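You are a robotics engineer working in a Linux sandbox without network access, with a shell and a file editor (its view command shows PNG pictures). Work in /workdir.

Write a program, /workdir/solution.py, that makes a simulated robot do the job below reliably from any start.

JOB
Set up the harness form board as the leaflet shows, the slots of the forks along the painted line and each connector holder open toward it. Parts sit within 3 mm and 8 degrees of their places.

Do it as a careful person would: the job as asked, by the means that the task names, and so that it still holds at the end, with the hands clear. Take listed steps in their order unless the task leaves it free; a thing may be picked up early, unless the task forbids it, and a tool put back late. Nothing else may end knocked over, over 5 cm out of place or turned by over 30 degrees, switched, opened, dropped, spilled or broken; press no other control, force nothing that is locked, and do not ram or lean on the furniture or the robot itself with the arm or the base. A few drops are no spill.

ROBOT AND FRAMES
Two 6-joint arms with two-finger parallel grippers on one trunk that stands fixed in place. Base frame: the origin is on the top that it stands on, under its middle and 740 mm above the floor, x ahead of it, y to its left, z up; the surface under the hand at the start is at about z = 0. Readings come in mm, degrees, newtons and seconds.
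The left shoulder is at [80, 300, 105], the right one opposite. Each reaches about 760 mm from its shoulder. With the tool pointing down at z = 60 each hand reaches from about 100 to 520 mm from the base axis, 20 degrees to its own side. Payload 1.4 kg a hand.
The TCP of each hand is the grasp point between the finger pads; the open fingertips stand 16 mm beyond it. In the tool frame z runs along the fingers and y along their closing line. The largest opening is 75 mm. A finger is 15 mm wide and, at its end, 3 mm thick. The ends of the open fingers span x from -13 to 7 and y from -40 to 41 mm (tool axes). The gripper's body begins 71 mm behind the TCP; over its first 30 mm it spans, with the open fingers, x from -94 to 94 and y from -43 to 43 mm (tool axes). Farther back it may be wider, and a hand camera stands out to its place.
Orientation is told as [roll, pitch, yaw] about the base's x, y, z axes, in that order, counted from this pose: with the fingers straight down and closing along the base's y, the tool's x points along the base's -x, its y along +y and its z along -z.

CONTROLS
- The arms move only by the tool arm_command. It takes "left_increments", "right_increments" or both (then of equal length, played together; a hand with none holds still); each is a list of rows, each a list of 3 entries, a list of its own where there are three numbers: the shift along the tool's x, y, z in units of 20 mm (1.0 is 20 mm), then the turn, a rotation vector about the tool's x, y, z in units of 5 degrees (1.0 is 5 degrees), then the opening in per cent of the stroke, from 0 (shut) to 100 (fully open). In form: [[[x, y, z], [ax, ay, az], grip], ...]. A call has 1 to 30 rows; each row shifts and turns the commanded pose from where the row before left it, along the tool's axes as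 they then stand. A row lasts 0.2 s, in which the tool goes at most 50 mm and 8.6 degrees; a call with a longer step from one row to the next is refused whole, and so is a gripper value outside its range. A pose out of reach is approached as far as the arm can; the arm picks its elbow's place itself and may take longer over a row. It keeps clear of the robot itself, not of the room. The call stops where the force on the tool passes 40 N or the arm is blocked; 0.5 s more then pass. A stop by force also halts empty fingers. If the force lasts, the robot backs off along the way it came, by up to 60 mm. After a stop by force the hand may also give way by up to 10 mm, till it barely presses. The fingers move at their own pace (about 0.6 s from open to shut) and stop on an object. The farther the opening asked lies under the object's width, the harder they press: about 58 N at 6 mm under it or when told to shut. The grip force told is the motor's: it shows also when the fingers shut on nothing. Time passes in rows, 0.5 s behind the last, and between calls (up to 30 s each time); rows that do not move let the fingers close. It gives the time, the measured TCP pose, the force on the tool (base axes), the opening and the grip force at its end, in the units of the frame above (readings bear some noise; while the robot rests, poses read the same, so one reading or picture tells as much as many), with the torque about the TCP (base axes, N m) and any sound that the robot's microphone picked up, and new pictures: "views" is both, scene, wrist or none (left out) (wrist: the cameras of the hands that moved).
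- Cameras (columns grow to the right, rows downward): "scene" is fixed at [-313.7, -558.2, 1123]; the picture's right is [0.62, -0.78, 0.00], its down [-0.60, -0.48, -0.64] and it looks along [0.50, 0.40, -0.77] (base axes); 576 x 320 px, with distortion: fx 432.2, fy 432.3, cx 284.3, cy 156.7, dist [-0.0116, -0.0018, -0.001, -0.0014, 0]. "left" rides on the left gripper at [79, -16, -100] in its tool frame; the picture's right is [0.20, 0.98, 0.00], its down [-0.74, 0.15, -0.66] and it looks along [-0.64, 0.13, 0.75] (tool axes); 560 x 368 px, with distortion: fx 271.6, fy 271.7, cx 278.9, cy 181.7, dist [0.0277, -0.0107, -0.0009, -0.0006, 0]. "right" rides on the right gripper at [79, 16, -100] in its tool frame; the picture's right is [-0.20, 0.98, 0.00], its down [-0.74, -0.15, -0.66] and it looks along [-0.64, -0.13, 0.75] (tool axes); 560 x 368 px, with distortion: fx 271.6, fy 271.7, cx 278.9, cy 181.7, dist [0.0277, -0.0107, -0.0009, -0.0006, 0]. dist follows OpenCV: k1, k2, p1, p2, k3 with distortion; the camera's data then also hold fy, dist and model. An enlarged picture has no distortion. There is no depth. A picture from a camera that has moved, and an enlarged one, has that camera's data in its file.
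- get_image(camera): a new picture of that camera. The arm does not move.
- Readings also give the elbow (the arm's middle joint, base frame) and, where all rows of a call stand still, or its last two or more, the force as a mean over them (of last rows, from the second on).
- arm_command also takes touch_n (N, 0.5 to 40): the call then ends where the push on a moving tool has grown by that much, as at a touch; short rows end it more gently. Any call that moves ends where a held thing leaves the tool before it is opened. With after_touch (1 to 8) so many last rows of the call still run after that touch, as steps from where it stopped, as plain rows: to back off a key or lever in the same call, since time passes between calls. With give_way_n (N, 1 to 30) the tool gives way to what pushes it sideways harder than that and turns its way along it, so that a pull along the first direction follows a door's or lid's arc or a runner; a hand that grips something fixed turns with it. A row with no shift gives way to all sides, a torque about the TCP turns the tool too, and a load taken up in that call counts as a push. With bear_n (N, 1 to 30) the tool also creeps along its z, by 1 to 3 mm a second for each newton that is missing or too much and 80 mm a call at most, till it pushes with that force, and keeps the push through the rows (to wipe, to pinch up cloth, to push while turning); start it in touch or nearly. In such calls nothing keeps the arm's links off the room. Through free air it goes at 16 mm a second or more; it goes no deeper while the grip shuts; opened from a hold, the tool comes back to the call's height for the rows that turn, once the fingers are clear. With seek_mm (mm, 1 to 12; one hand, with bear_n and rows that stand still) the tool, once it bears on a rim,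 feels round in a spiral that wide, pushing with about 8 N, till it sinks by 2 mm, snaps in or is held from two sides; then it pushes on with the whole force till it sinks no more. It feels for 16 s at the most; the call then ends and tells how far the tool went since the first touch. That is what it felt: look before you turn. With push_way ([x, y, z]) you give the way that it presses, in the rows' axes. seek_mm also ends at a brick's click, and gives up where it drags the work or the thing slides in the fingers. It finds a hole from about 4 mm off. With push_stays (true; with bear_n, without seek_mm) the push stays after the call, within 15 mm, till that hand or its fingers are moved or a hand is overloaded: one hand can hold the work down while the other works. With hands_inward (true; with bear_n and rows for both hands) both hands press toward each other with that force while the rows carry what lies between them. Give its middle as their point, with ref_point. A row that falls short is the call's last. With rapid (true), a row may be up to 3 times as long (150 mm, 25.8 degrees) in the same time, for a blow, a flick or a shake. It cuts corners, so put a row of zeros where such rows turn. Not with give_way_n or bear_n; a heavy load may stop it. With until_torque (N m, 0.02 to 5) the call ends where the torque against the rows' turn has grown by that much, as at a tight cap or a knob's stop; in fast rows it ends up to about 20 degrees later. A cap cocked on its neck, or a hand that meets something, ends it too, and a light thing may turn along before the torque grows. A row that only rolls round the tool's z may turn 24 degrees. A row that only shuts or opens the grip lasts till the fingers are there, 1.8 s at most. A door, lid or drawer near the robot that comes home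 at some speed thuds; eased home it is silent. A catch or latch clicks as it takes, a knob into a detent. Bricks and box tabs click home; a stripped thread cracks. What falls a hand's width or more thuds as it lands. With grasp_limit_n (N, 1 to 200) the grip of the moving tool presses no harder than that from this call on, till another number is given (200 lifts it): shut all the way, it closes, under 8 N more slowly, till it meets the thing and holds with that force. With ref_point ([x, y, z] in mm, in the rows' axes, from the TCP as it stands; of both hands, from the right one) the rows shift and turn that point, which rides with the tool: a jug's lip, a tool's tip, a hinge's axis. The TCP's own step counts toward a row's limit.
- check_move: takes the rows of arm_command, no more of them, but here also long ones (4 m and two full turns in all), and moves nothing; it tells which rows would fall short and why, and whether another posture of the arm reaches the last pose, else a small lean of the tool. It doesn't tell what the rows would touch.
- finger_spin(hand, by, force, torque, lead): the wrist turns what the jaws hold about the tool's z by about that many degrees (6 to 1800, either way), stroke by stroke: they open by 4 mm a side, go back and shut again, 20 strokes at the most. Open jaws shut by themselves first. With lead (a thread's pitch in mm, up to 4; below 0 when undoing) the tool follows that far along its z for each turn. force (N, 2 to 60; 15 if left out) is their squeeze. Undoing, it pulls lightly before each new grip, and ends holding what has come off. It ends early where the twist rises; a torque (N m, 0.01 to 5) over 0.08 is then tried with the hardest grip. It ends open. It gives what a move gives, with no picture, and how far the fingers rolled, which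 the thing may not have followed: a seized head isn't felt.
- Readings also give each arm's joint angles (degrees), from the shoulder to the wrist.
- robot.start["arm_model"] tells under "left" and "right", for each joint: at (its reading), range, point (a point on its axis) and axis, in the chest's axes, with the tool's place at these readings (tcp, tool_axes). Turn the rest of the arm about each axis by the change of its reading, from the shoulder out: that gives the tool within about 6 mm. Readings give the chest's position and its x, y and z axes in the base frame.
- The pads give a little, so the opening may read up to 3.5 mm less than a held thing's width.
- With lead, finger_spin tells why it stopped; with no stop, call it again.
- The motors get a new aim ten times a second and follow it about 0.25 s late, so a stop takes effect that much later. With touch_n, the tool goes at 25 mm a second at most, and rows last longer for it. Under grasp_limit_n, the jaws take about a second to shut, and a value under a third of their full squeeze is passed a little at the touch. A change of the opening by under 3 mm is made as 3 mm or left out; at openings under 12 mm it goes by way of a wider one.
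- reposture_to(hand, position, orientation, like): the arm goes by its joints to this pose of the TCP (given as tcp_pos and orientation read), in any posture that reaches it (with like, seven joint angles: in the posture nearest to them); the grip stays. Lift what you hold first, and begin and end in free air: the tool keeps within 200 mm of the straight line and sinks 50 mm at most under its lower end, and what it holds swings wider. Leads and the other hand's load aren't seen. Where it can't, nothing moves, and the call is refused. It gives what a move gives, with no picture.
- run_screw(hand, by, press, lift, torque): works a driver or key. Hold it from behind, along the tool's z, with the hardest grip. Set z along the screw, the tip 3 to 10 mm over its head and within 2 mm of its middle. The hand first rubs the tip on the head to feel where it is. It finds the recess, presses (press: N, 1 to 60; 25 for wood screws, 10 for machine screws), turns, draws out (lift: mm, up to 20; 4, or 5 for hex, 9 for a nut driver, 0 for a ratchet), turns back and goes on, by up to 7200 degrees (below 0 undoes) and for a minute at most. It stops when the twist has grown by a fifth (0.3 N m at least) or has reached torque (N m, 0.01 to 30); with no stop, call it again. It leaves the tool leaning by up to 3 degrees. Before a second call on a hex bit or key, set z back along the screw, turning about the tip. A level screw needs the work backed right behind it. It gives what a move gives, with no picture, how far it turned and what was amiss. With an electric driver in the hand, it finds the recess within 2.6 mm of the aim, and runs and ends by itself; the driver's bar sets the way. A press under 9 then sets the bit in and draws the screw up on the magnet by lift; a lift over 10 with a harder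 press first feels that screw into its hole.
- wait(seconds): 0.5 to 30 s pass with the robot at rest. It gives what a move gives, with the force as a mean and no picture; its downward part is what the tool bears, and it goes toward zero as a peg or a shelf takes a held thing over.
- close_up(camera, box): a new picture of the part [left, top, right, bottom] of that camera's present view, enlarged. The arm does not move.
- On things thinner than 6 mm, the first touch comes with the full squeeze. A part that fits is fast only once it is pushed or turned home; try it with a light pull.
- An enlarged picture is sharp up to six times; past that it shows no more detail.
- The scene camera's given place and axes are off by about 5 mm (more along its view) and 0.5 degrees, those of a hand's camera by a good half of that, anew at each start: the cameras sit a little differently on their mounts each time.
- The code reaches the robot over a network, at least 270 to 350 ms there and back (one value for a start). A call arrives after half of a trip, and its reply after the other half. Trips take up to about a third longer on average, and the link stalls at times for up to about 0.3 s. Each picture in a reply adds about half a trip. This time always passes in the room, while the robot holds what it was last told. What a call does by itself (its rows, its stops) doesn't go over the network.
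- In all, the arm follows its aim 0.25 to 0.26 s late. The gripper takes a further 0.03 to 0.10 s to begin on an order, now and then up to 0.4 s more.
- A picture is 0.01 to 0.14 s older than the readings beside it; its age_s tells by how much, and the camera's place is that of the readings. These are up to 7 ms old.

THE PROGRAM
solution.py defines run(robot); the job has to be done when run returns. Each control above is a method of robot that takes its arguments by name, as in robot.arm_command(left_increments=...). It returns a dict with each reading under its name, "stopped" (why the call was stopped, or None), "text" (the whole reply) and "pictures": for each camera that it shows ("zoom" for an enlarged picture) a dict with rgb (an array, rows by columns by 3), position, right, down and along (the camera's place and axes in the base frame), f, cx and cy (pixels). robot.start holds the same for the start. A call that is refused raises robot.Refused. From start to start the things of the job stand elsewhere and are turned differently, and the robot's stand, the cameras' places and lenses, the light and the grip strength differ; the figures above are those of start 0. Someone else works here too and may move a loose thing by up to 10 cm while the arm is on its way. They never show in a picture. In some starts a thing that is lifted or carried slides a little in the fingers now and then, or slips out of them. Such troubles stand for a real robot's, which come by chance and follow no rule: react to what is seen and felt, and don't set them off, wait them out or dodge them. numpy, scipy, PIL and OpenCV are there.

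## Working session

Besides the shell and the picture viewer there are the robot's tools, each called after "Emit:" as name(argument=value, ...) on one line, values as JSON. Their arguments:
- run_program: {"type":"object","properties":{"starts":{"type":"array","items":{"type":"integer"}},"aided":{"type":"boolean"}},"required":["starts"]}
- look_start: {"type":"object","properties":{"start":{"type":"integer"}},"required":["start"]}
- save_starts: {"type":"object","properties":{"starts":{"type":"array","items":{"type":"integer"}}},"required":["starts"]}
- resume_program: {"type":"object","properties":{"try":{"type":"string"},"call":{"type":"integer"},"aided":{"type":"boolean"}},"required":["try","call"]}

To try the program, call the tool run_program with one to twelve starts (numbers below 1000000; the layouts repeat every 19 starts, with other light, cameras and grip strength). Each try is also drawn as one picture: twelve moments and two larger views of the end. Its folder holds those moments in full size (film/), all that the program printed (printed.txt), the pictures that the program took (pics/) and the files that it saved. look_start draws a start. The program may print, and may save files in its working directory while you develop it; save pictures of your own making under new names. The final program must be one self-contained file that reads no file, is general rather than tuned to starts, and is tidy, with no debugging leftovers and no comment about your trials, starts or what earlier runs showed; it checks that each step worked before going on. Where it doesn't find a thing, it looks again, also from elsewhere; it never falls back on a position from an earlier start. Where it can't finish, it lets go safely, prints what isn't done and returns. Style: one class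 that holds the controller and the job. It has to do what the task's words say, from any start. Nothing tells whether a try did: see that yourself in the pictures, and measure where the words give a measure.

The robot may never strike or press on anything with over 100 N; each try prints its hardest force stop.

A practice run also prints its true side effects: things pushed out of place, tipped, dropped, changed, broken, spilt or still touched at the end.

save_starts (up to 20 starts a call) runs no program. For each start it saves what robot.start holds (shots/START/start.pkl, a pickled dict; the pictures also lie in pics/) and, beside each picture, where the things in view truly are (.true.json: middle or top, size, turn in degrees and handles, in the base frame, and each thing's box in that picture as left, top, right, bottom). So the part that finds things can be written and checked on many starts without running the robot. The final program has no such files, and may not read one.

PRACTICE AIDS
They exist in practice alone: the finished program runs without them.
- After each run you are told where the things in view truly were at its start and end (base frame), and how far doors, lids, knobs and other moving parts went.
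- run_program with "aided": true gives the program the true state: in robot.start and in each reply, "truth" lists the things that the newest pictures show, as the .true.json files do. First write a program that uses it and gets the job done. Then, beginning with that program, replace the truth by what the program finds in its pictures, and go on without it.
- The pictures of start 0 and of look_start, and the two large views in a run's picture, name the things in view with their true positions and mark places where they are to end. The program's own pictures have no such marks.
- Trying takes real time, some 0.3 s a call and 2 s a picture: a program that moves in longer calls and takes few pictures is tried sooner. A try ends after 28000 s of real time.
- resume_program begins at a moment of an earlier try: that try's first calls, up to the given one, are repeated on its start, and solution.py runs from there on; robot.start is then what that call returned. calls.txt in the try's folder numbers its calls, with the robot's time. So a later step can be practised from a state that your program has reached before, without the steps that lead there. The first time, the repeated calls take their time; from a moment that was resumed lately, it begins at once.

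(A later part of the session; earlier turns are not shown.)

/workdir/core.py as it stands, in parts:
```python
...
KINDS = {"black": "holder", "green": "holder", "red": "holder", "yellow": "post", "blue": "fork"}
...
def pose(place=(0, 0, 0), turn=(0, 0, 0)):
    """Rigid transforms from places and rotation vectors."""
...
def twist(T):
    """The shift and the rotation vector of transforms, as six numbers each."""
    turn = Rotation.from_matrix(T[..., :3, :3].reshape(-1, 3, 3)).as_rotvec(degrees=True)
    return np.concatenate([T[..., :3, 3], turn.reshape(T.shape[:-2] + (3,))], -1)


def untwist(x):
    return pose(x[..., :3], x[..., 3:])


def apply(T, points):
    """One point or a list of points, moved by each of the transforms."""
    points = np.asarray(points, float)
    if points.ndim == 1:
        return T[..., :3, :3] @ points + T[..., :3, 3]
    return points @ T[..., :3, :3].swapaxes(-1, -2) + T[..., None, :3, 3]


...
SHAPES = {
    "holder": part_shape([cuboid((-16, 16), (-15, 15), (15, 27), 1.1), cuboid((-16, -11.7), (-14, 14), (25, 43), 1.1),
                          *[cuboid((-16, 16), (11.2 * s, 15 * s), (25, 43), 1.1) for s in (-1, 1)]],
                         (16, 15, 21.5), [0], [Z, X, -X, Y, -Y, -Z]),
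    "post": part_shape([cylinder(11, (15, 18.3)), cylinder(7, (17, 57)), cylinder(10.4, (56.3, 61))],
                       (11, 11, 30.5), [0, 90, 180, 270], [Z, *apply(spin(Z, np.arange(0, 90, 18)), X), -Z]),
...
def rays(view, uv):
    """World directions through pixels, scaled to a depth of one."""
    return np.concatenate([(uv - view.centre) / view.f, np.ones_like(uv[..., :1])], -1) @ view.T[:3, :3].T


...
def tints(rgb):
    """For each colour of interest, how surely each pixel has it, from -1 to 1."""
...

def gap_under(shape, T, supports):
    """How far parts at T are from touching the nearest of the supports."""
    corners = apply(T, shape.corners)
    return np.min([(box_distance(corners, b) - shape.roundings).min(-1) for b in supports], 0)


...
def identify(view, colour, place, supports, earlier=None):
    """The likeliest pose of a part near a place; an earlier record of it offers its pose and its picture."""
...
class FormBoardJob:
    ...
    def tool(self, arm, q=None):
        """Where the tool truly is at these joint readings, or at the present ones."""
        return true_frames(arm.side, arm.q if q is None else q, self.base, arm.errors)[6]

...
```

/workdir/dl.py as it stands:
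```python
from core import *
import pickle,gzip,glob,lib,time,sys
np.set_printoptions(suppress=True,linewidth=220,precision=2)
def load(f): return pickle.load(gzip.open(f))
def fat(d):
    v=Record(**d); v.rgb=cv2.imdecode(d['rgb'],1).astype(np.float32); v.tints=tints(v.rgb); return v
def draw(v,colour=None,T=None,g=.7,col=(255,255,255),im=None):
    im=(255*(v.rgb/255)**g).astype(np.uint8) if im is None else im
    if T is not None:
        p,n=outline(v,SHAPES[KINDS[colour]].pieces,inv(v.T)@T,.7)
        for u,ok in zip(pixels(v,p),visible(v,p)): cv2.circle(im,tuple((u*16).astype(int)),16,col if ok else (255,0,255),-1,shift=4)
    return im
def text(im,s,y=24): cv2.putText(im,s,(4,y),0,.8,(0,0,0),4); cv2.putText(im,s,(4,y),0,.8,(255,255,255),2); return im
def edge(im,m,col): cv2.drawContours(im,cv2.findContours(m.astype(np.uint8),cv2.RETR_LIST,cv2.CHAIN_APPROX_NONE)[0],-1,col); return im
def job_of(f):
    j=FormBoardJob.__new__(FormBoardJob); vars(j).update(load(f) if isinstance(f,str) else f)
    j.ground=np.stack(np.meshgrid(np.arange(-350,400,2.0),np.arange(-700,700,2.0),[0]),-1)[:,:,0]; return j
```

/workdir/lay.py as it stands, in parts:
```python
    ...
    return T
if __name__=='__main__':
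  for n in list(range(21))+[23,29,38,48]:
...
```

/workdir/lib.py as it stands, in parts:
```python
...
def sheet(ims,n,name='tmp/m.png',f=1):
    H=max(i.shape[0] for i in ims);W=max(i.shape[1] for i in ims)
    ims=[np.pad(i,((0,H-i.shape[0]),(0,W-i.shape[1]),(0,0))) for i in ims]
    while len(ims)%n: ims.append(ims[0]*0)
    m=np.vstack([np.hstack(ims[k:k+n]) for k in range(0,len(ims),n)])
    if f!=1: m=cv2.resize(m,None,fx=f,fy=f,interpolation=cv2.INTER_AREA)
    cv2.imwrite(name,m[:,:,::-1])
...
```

View /workdir/tmp/m.png

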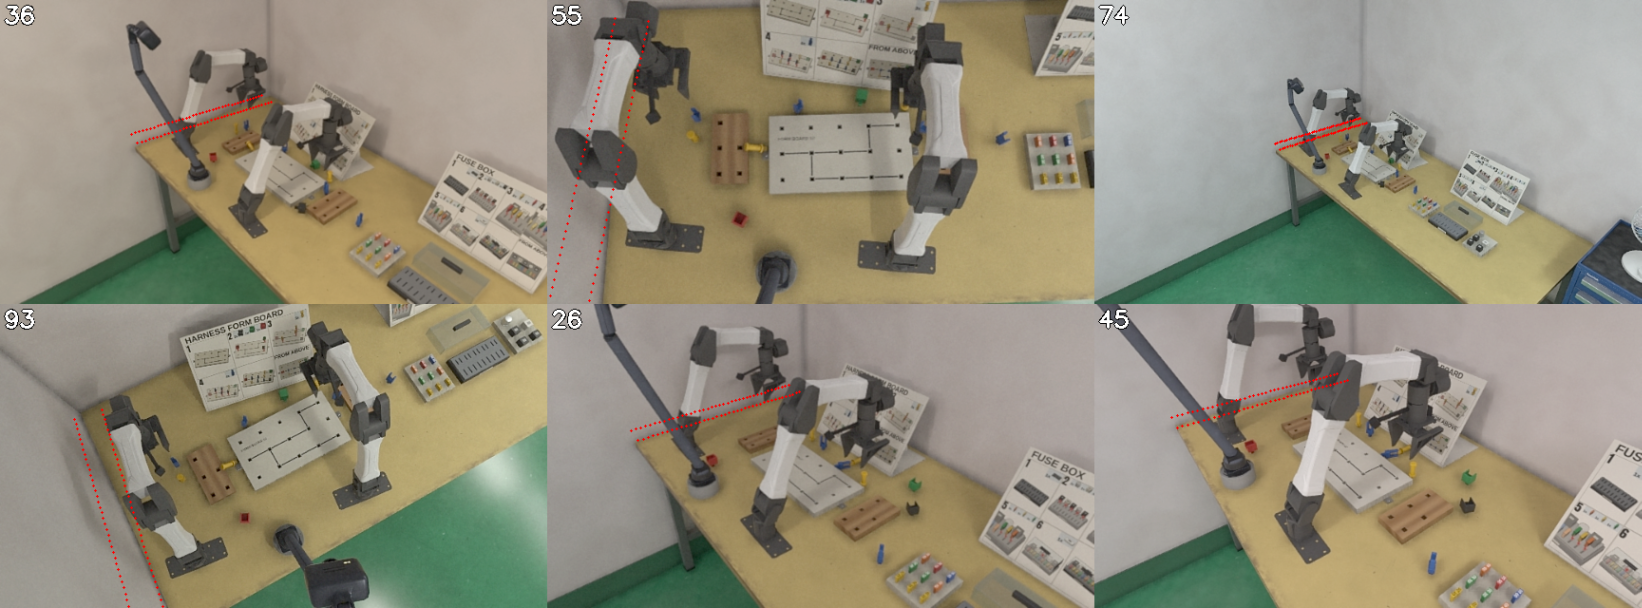

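```bash
cd /workdir && cat > t3.py <<'E'
from dl import *
import re
ims=[]
for run in ('009_start13','010_start3','010_start12','010_start14','010_start17'):
    j=job_of(glob.glob(f'runs/{run}/state*')[0])
    m=j.maps['white']; ys=j.ground[:,0,1]; xs=j.ground[0,:,0]
    def cross(p,c): 
        i=np.argmin(np.cumsum(p)); return c[i]
    print(run,'left wall',[cross(m[ys>450][:,(xs>a)&(xs<a+150)].mean(1),ys[ys>450]) for a in(-300,-150,0,150)],'back',[cross(m[(ys>a)&(ys<a+100)][:,xs>200].mean(0),xs[xs>200]) for a in(-450,-350,400,500)])
    ims.append(cv2.resize((np.stack([j.maps['wood'],m,m],-1).transpose(1,0,2)[::-1,::-1]*127+128).astype(np.uint8),(490,262)))
    if run[2]=='9': continue
    D=[load(f) for f in sorted(glob.glob(f'runs/{run}/id_*'))]; D=[d for d in D if d['doubt']<.8 and d['truth']]
    A=np.array([apply(d['T'],SHAPES[KINDS[d['colour']]].middle) for d in D]);B=np.array([d['truth']['centre'] for d in D])
    f=lambda x:(apply(pose((*x[:2],0),x[2]*Z),B)-A)
    x=least_squares(lambda x:f(x).ravel(),j.base,loss='soft_l1').x; print('  rigid',x,j.base,norm(f(x),axis=1).round(1))
    if run[-2:] in('14','t3'):
      for a in j.arms:
        for s in a.sightings: 
            e=twist(s.inverse@j.tool(a,s.q)@untwist(a.errors[4])); print('   ',s.q.round(),e,np.sqrt(np.diag(inv(s.weight.T@s.weight))),norm(s.weight@e).round(1))
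lib.sheet(ims,3)
E
python t3.py
```

```text
009_start13 left wall [np.float64(610.0), np.float64(610.0), np.float64(610.0), np.float64(610.0)] back [np.float64(398.0), np.float64(244.0), np.float64(398.0), np.float64(398.0)]
010_start3 left wall [np.float64(624.0), np.float64(620.0), np.float64(624.0), np.float64(620.0)] back [np.float64(398.0), np.float64(398.0), np.float64(278.0), np.float64(320.0)]
  rigid [-303.51 -455.2     1.36] [-300.54 -456.14    3.17] [ 4.8  1.8 49.6  3.3  1.1  2.4  7.2  1.3  0.7  2.1]
    [ -5. -18. 100.  86.  90.  -0.] [ 0.54  0.72 -0.2   0.04 -0.13 -0.  ] [0.7  0.68 0.74 0.16 0.2  0.12] 1.5
    [-87.  -5. 105.  84.  57. -97.] [-0.2  -0.45 -0.17 -0.25  0.04 -0.31] [0.5  0.85 0.74 0.17 0.14 0.13] 2.8
    [ 41. -12.  99.  84. 128.  87.] [ 0.2   0.13  0.14  0.01 -0.16 -0.04] [0.82 0.83 0.67 0.17 0.21 0.13] 0.9
    [-46. -18. 111.  76.  79. 110.] [ 0.09  0.05  0.03 -0.03  0.11  0.09] [0.94 0.7  0.5  0.17 0.3  0.14] 1.2
    [-98.  -5. 111.  73.  48. 100.] [ 0.16 -0.06 -0.25  0.08 -0.13  0.  ] [0.74 0.68 0.87 0.18 0.16 0.12] 1.1
    [-44. -29. 111.  79.  76. -37.] [-0.16  0.08  0.34  0.11  0.07  0.44] [0.61 0.76 0.56 0.16 0.17 0.13] 3.9
    [ 68. -27. 132.  44. 110.  54.] [-1.52 -2.72 -0.55 -0.18  0.08 -0.42] [8.73 7.61 8.2  1.07 0.67 1.04] 0.7
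    [-36. -38. 133.  63. 101.  37.] [-0.01 -0.11 -0.64  0.01  0.09 -0.02] [0.74 0.56 1.15 0.19 0.2  0.19] 0.9
    [ 35. -30. 128.  80.  91.  13.] [ 0.92 -0.55 -1.11  0.07  0.15  0.07] [0.96 0.79 1.18 0.24 0.23 0.21] 1.8
    [-71.   4. 107.  44.  40. 110.] [-0.15  0.25 -0.42  0.08  0.09  0.01] [1.48 1.04 1.16 0.25 0.35 0.23] 0.5
    [ 54.  44.  34.  84.  60. -84.] [-0.06  0.71 -1.34 -0.18  0.44  0.03] [0.65 0.74 0.83 0.15 0.19 0.13] 3.5
    [57. 25. 68. 61. 64. 64.] [ 1.3   0.08 -0.37 -0.78  0.92  0.17] [0.79 0.69 1.49 0.15 0.21 0.17] 10.3
    [59. 10. 98. 13. 54. 40.] [-0.65  2.01 -0.84  0.37 -0.04  0.32] [0.76 0.97 1.23 0.16 0.15 0.21] 3.1
    [ 56.  34.  45.  67.  79. -10.] [-0.12 -0.96 -0.04  0.69 -0.22  0.22] [0.65 1.02 0.86 0.21 0.17 0.15] 7.5
    [  69.  -14.  124.   26.   88. -101.] [ 0.75  0.55  1.63  0.23 -0.3  -0.18] [1.38 0.69 1.78 0.15 0.23 0.22] 3.3
    [ 61.  12.  89.  21.  71. -85.] [-0.24 -0.13 -0.06 -0.06  0.01 -0.08] [1.33 1.47 1.36 0.21 0.2  0.31] 0.6
010_start12 left wall [np.float64(548.0), np.float64(612.0), np.float64(610.0), np.float64(610.0)] back [np.float64(398.0), np.float64(398.0), np.float64(398.0), np.float64(398.0)]
  rigid [-321.51  112.53   -3.17] [-327.08  114.58   -4.91] [4.8 2.6 2.9 1.6 6.4 2.6 2.2 2.2 0.6 2.7 0.9]
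010_start14 left wall [np.float64(612.0), np.float64(614.0), np.float64(620.0), np.float64(622.0)] back [np.float64(398.0), np.float64(398.0), np.float64(398.0), np.float64(356.0)]
  rigid [-293.9  -135.56    5.78] [-296.59 -140.48    7.91] [5.2 4.3 3.5 1.3 3.7 4.1 1.9 2.9 4.5 2.6]
    [ 40. -18. 100.  86.  90.  -0.] [ 0.6   1.26  0.22 -0.06  0.1  -0.1 ] [0.7  0.77 0.65 0.17 0.18 0.13] 3.3
    [-13.  13.  87.  82.  69. -76.] [ 0.43 -0.77  0.56 -0.21 -0.51 -0.3 ] [0.58 0.66 0.63 0.18 0.18 0.12] 4.2
    [  61.  -17.   94.   83.  111. -110.] [ 1.79 -0.9  -0.24 -0.26 -0.21  0.69] [1.62 1.17 0.77 0.21 0.35 0.16] 7.2
    [ 91. -46. 142.  63. 136. -99.] [-1.89  1.49 -3.77  0.69  0.38  0.18] [0.83 0.74 0.48 0.16 0.21 0.15] 9.7
    [ 59. -34. 114.  79. 108.  14.] [ 0.53  1.14  0.73  0.44 -0.22  0.18] [0.67 0.78 0.67 0.17 0.17 0.13] 3.1
    [-15. -22. 112.  77.  60. -58.] [-0.21 -0.1   0.4  -0.03  0.02  0.03] [0.59 0.66 0.76 0.16 0.17 0.12] 0.9
    [ 40. -18. 100.  86.  90.   0.] [-0.54  0.31 -0.22  0.15  0.02 -0.15] [0.8  0.89 1.77 0.18 0.31 0.14] 1.9
    [  7.  -4. 106.  83.  51.  -1.] [0.07 0.16 0.24 0.33 0.06 0.1 ] [0.71 0.6  0.92 0.13 0.19 0.16] 3.1
    [  21.  -27.  115.   77.   58. -115.] [-0.12  0.32  0.21  0.23 -0.12 -0.03] [0.85 0.71 0.94 0.16 0.19 0.16] 2.0
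    [ 86. -47. 125.  69. 103. -72.] [-0.65 -0.31  1.07 -0.22 -0.02 -0.03] [1.12 0.73 1.32 0.17 0.28 0.21] 2.8
    [ 69.  -7.  80.  80. 100. -90.] [ 0.    0.47 -0.27  0.05  0.25  0.06] [1.67 1.32 0.93 0.23 0.32 0.21] 2.2
    [ 25. -47. 134.  59.  61.  29.] [-0.08 -0.13 -0.36 -0.09  0.03  0.02] [0.61 0.84 1.31 0.16 0.17 0.17] 0.8
010_start17 left wall [np.float64(588.0), np.float64(614.0), np.float64(610.0), np.float64(610.0)] back [np.float64(398.0), np.float64(320.0), np.float64(398.0), np.float64(398.0)]
  rigid [-300.29  170.87   -6.66] [-302.1   175.2    -6.23] [1.4 3.7 1.3 3.5 0.8 1.5 2.2 2.2 1.5 1.4 1.2]
```

View /workdir/tmp/m.png

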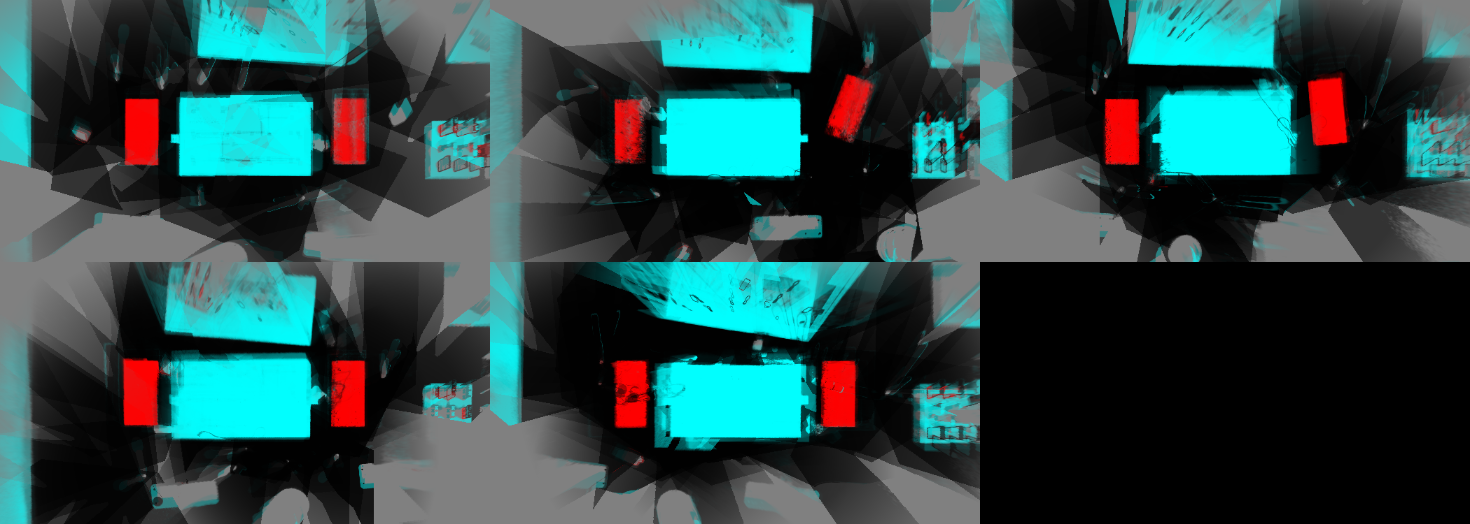

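```bash
cd /workdir
cat > ids.py <<'E'
from dl import *
def show(fs,n=6,f=.46,redo=False):
    ims=[]
    for x in fs:
        d=load(x);v=fat(d['view'])
        if redo: r=identify(v,d['colour'],d['place'],d['supports'])[0];d['T'],d['doubt']=r.T,r.doubt
        ims.append(text(draw(v,d['colour'],d['T']),f"{x.split('start')[1].replace('/id_',':')[:-4]} {d['doubt']:.2f}"))
    lib.sheet(ims,n,f=f)
if __name__=='__main__':
    fs=[f for f in sorted(glob.glob(f'runs/{sys.argv[1]}/id_*')) if load(f)['doubt']>float(sys.argv[2])]
    print(len(fs)); show(fs[:30])
E
python ids.py '010*' .5
```

```text
61
```

View /workdir/tmp/m.png

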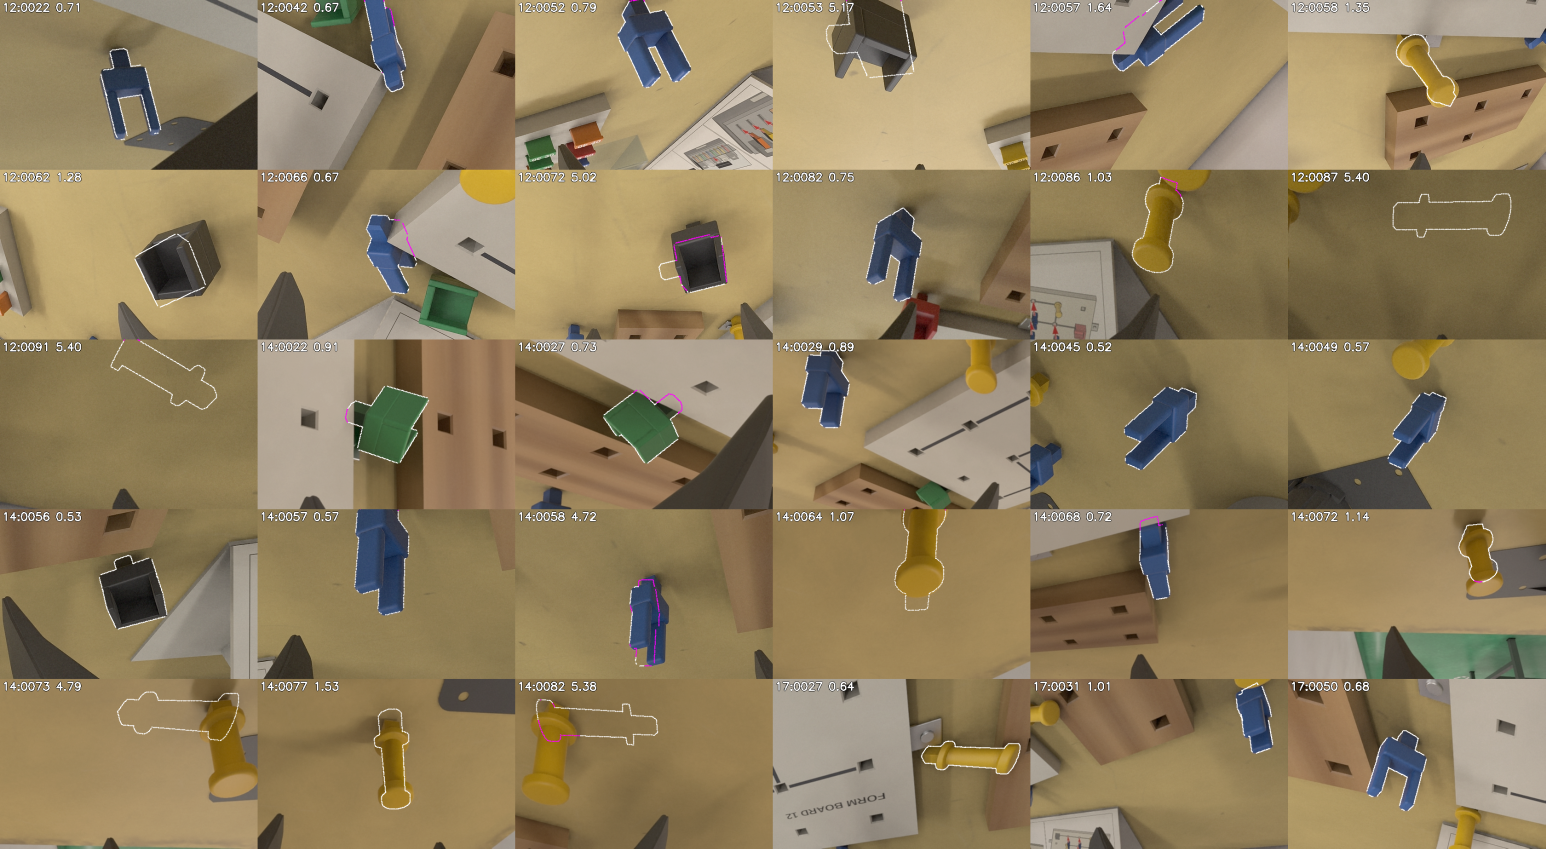

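```bash
cd /workdir && cat > t4.py <<'E'
from dl import *
def st(p): 
    m=np.median(p,0);l=np.log(m+8); return f'{m[0]:4.0f} {l[0]-l[1]:5.2f} {l[1]-l[2]:5.2f}'
for run in ('010_start12','010_start14'):
  for f in sorted(glob.glob(f'runs/{run}/raw*'))[::2]:
    v=fat(load(f)); g=np.stack(np.meshgrid(np.arange(560.),np.arange(368.)),-1); P=v.T[:3,3]+rays(v,g)*v.ground[...,None]
    ok=v.clutter==0; b=ok&(P[...,2]>21)&(abs(P[...,1])<180); t=ok&(P[...,2]<1); fi=cv2.erode(v.gripper,np.ones((25,25)))>0
    print(f[-20:-4],'table',st(v.rgb[t]),'| board',st(v.rgb[b]) if b.sum()>500 else ' '*16,'| finger',st(v.rgb[fi]),'| all',st(v.rgb[v.gripper==0]))
ims=[]
for f in ('12/id_0062','14/id_0077','14/id_0072','12/id_0058'):
    d=load(f'runs/010_start{f}.pkz');v=fat(d['view']);l=np.log(cv2.GaussianBlur(v.rgb,(0,0),.7)+8)
    ims+=[v.rgb.astype(np.uint8),cv2.cvtColor((v.tints[d['colour']]*127+128).astype(np.uint8),cv2.COLOR_GRAY2RGB),cv2.applyColorMap(((l[...,1]-l[...,2])*128).clip(0,255).astype(np.uint8),cv2.COLORMAP_JET)[...,::-1]]
lib.sheet(ims,6,f=.45)
E
python t4.py
```

```text
start12/raw_0022 table  129  0.12  0.39 | board  147  0.05  0.11 | finger   31  0.08  0.15 | all  145  0.05  0.12
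start12/raw_0029 table  120  0.23  0.45 | board  160  0.05  0.11 | finger   37  0.05  0.15 | all  150  0.07  0.15
start12/raw_0045 table  125  0.14  0.46 | board  148  0.07  0.12 | finger   42  0.08  0.07 | all  131  0.16  0.45
start12/raw_0052 table  168  0.16  0.44 | board                  | finger   34  0.13  0.21 | all  165  0.14  0.42
start12/raw_0061 table  153  0.19  0.51 | board  152  0.08  0.11 | finger   53  0.07  0.11 | all  154  0.17  0.45
start12/raw_0071 table  159  0.19  0.51 | board  156  0.08  0.11 | finger   48  0.09  0.17 | all  151  0.17  0.46
start12/raw_0081 table  113  0.17  0.47 | board  151  0.05  0.11 | finger   29  0.08  0.16 | all  113  0.15  0.40
start12/raw_0090 table  108  0.18  0.53 | board                  | finger   37  0.07  0.13 | all  109  0.16  0.46
start14/raw_0023 table  125  0.25  0.45 | board  122  0.11  0.15 | finger   39  0.11  0.10 | all  123  0.15  0.28
start14/raw_0032 table   94  0.31  0.47 | board  144  0.11  0.14 | finger   37  0.14  0.17 | all  140  0.14  0.17
start14/raw_0049 table  107  0.16  0.49 | board  118  0.06  0.13 | finger   31  0.08  0.09 | all  111  0.13  0.42
start14/raw_0057 table  117  0.17  0.51 | board                  | finger   35  0.07  0.16 | all  117  0.16  0.46
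start14/raw_0067 table  113  0.22  0.50 | board  130  0.12  0.16 | finger   38  0.14  0.13 | all  126  0.18  0.41
start14/raw_0076 table  127  0.23  0.55 | board                  | finger   38  0.14  0.13 | all  130  0.22  0.52
```

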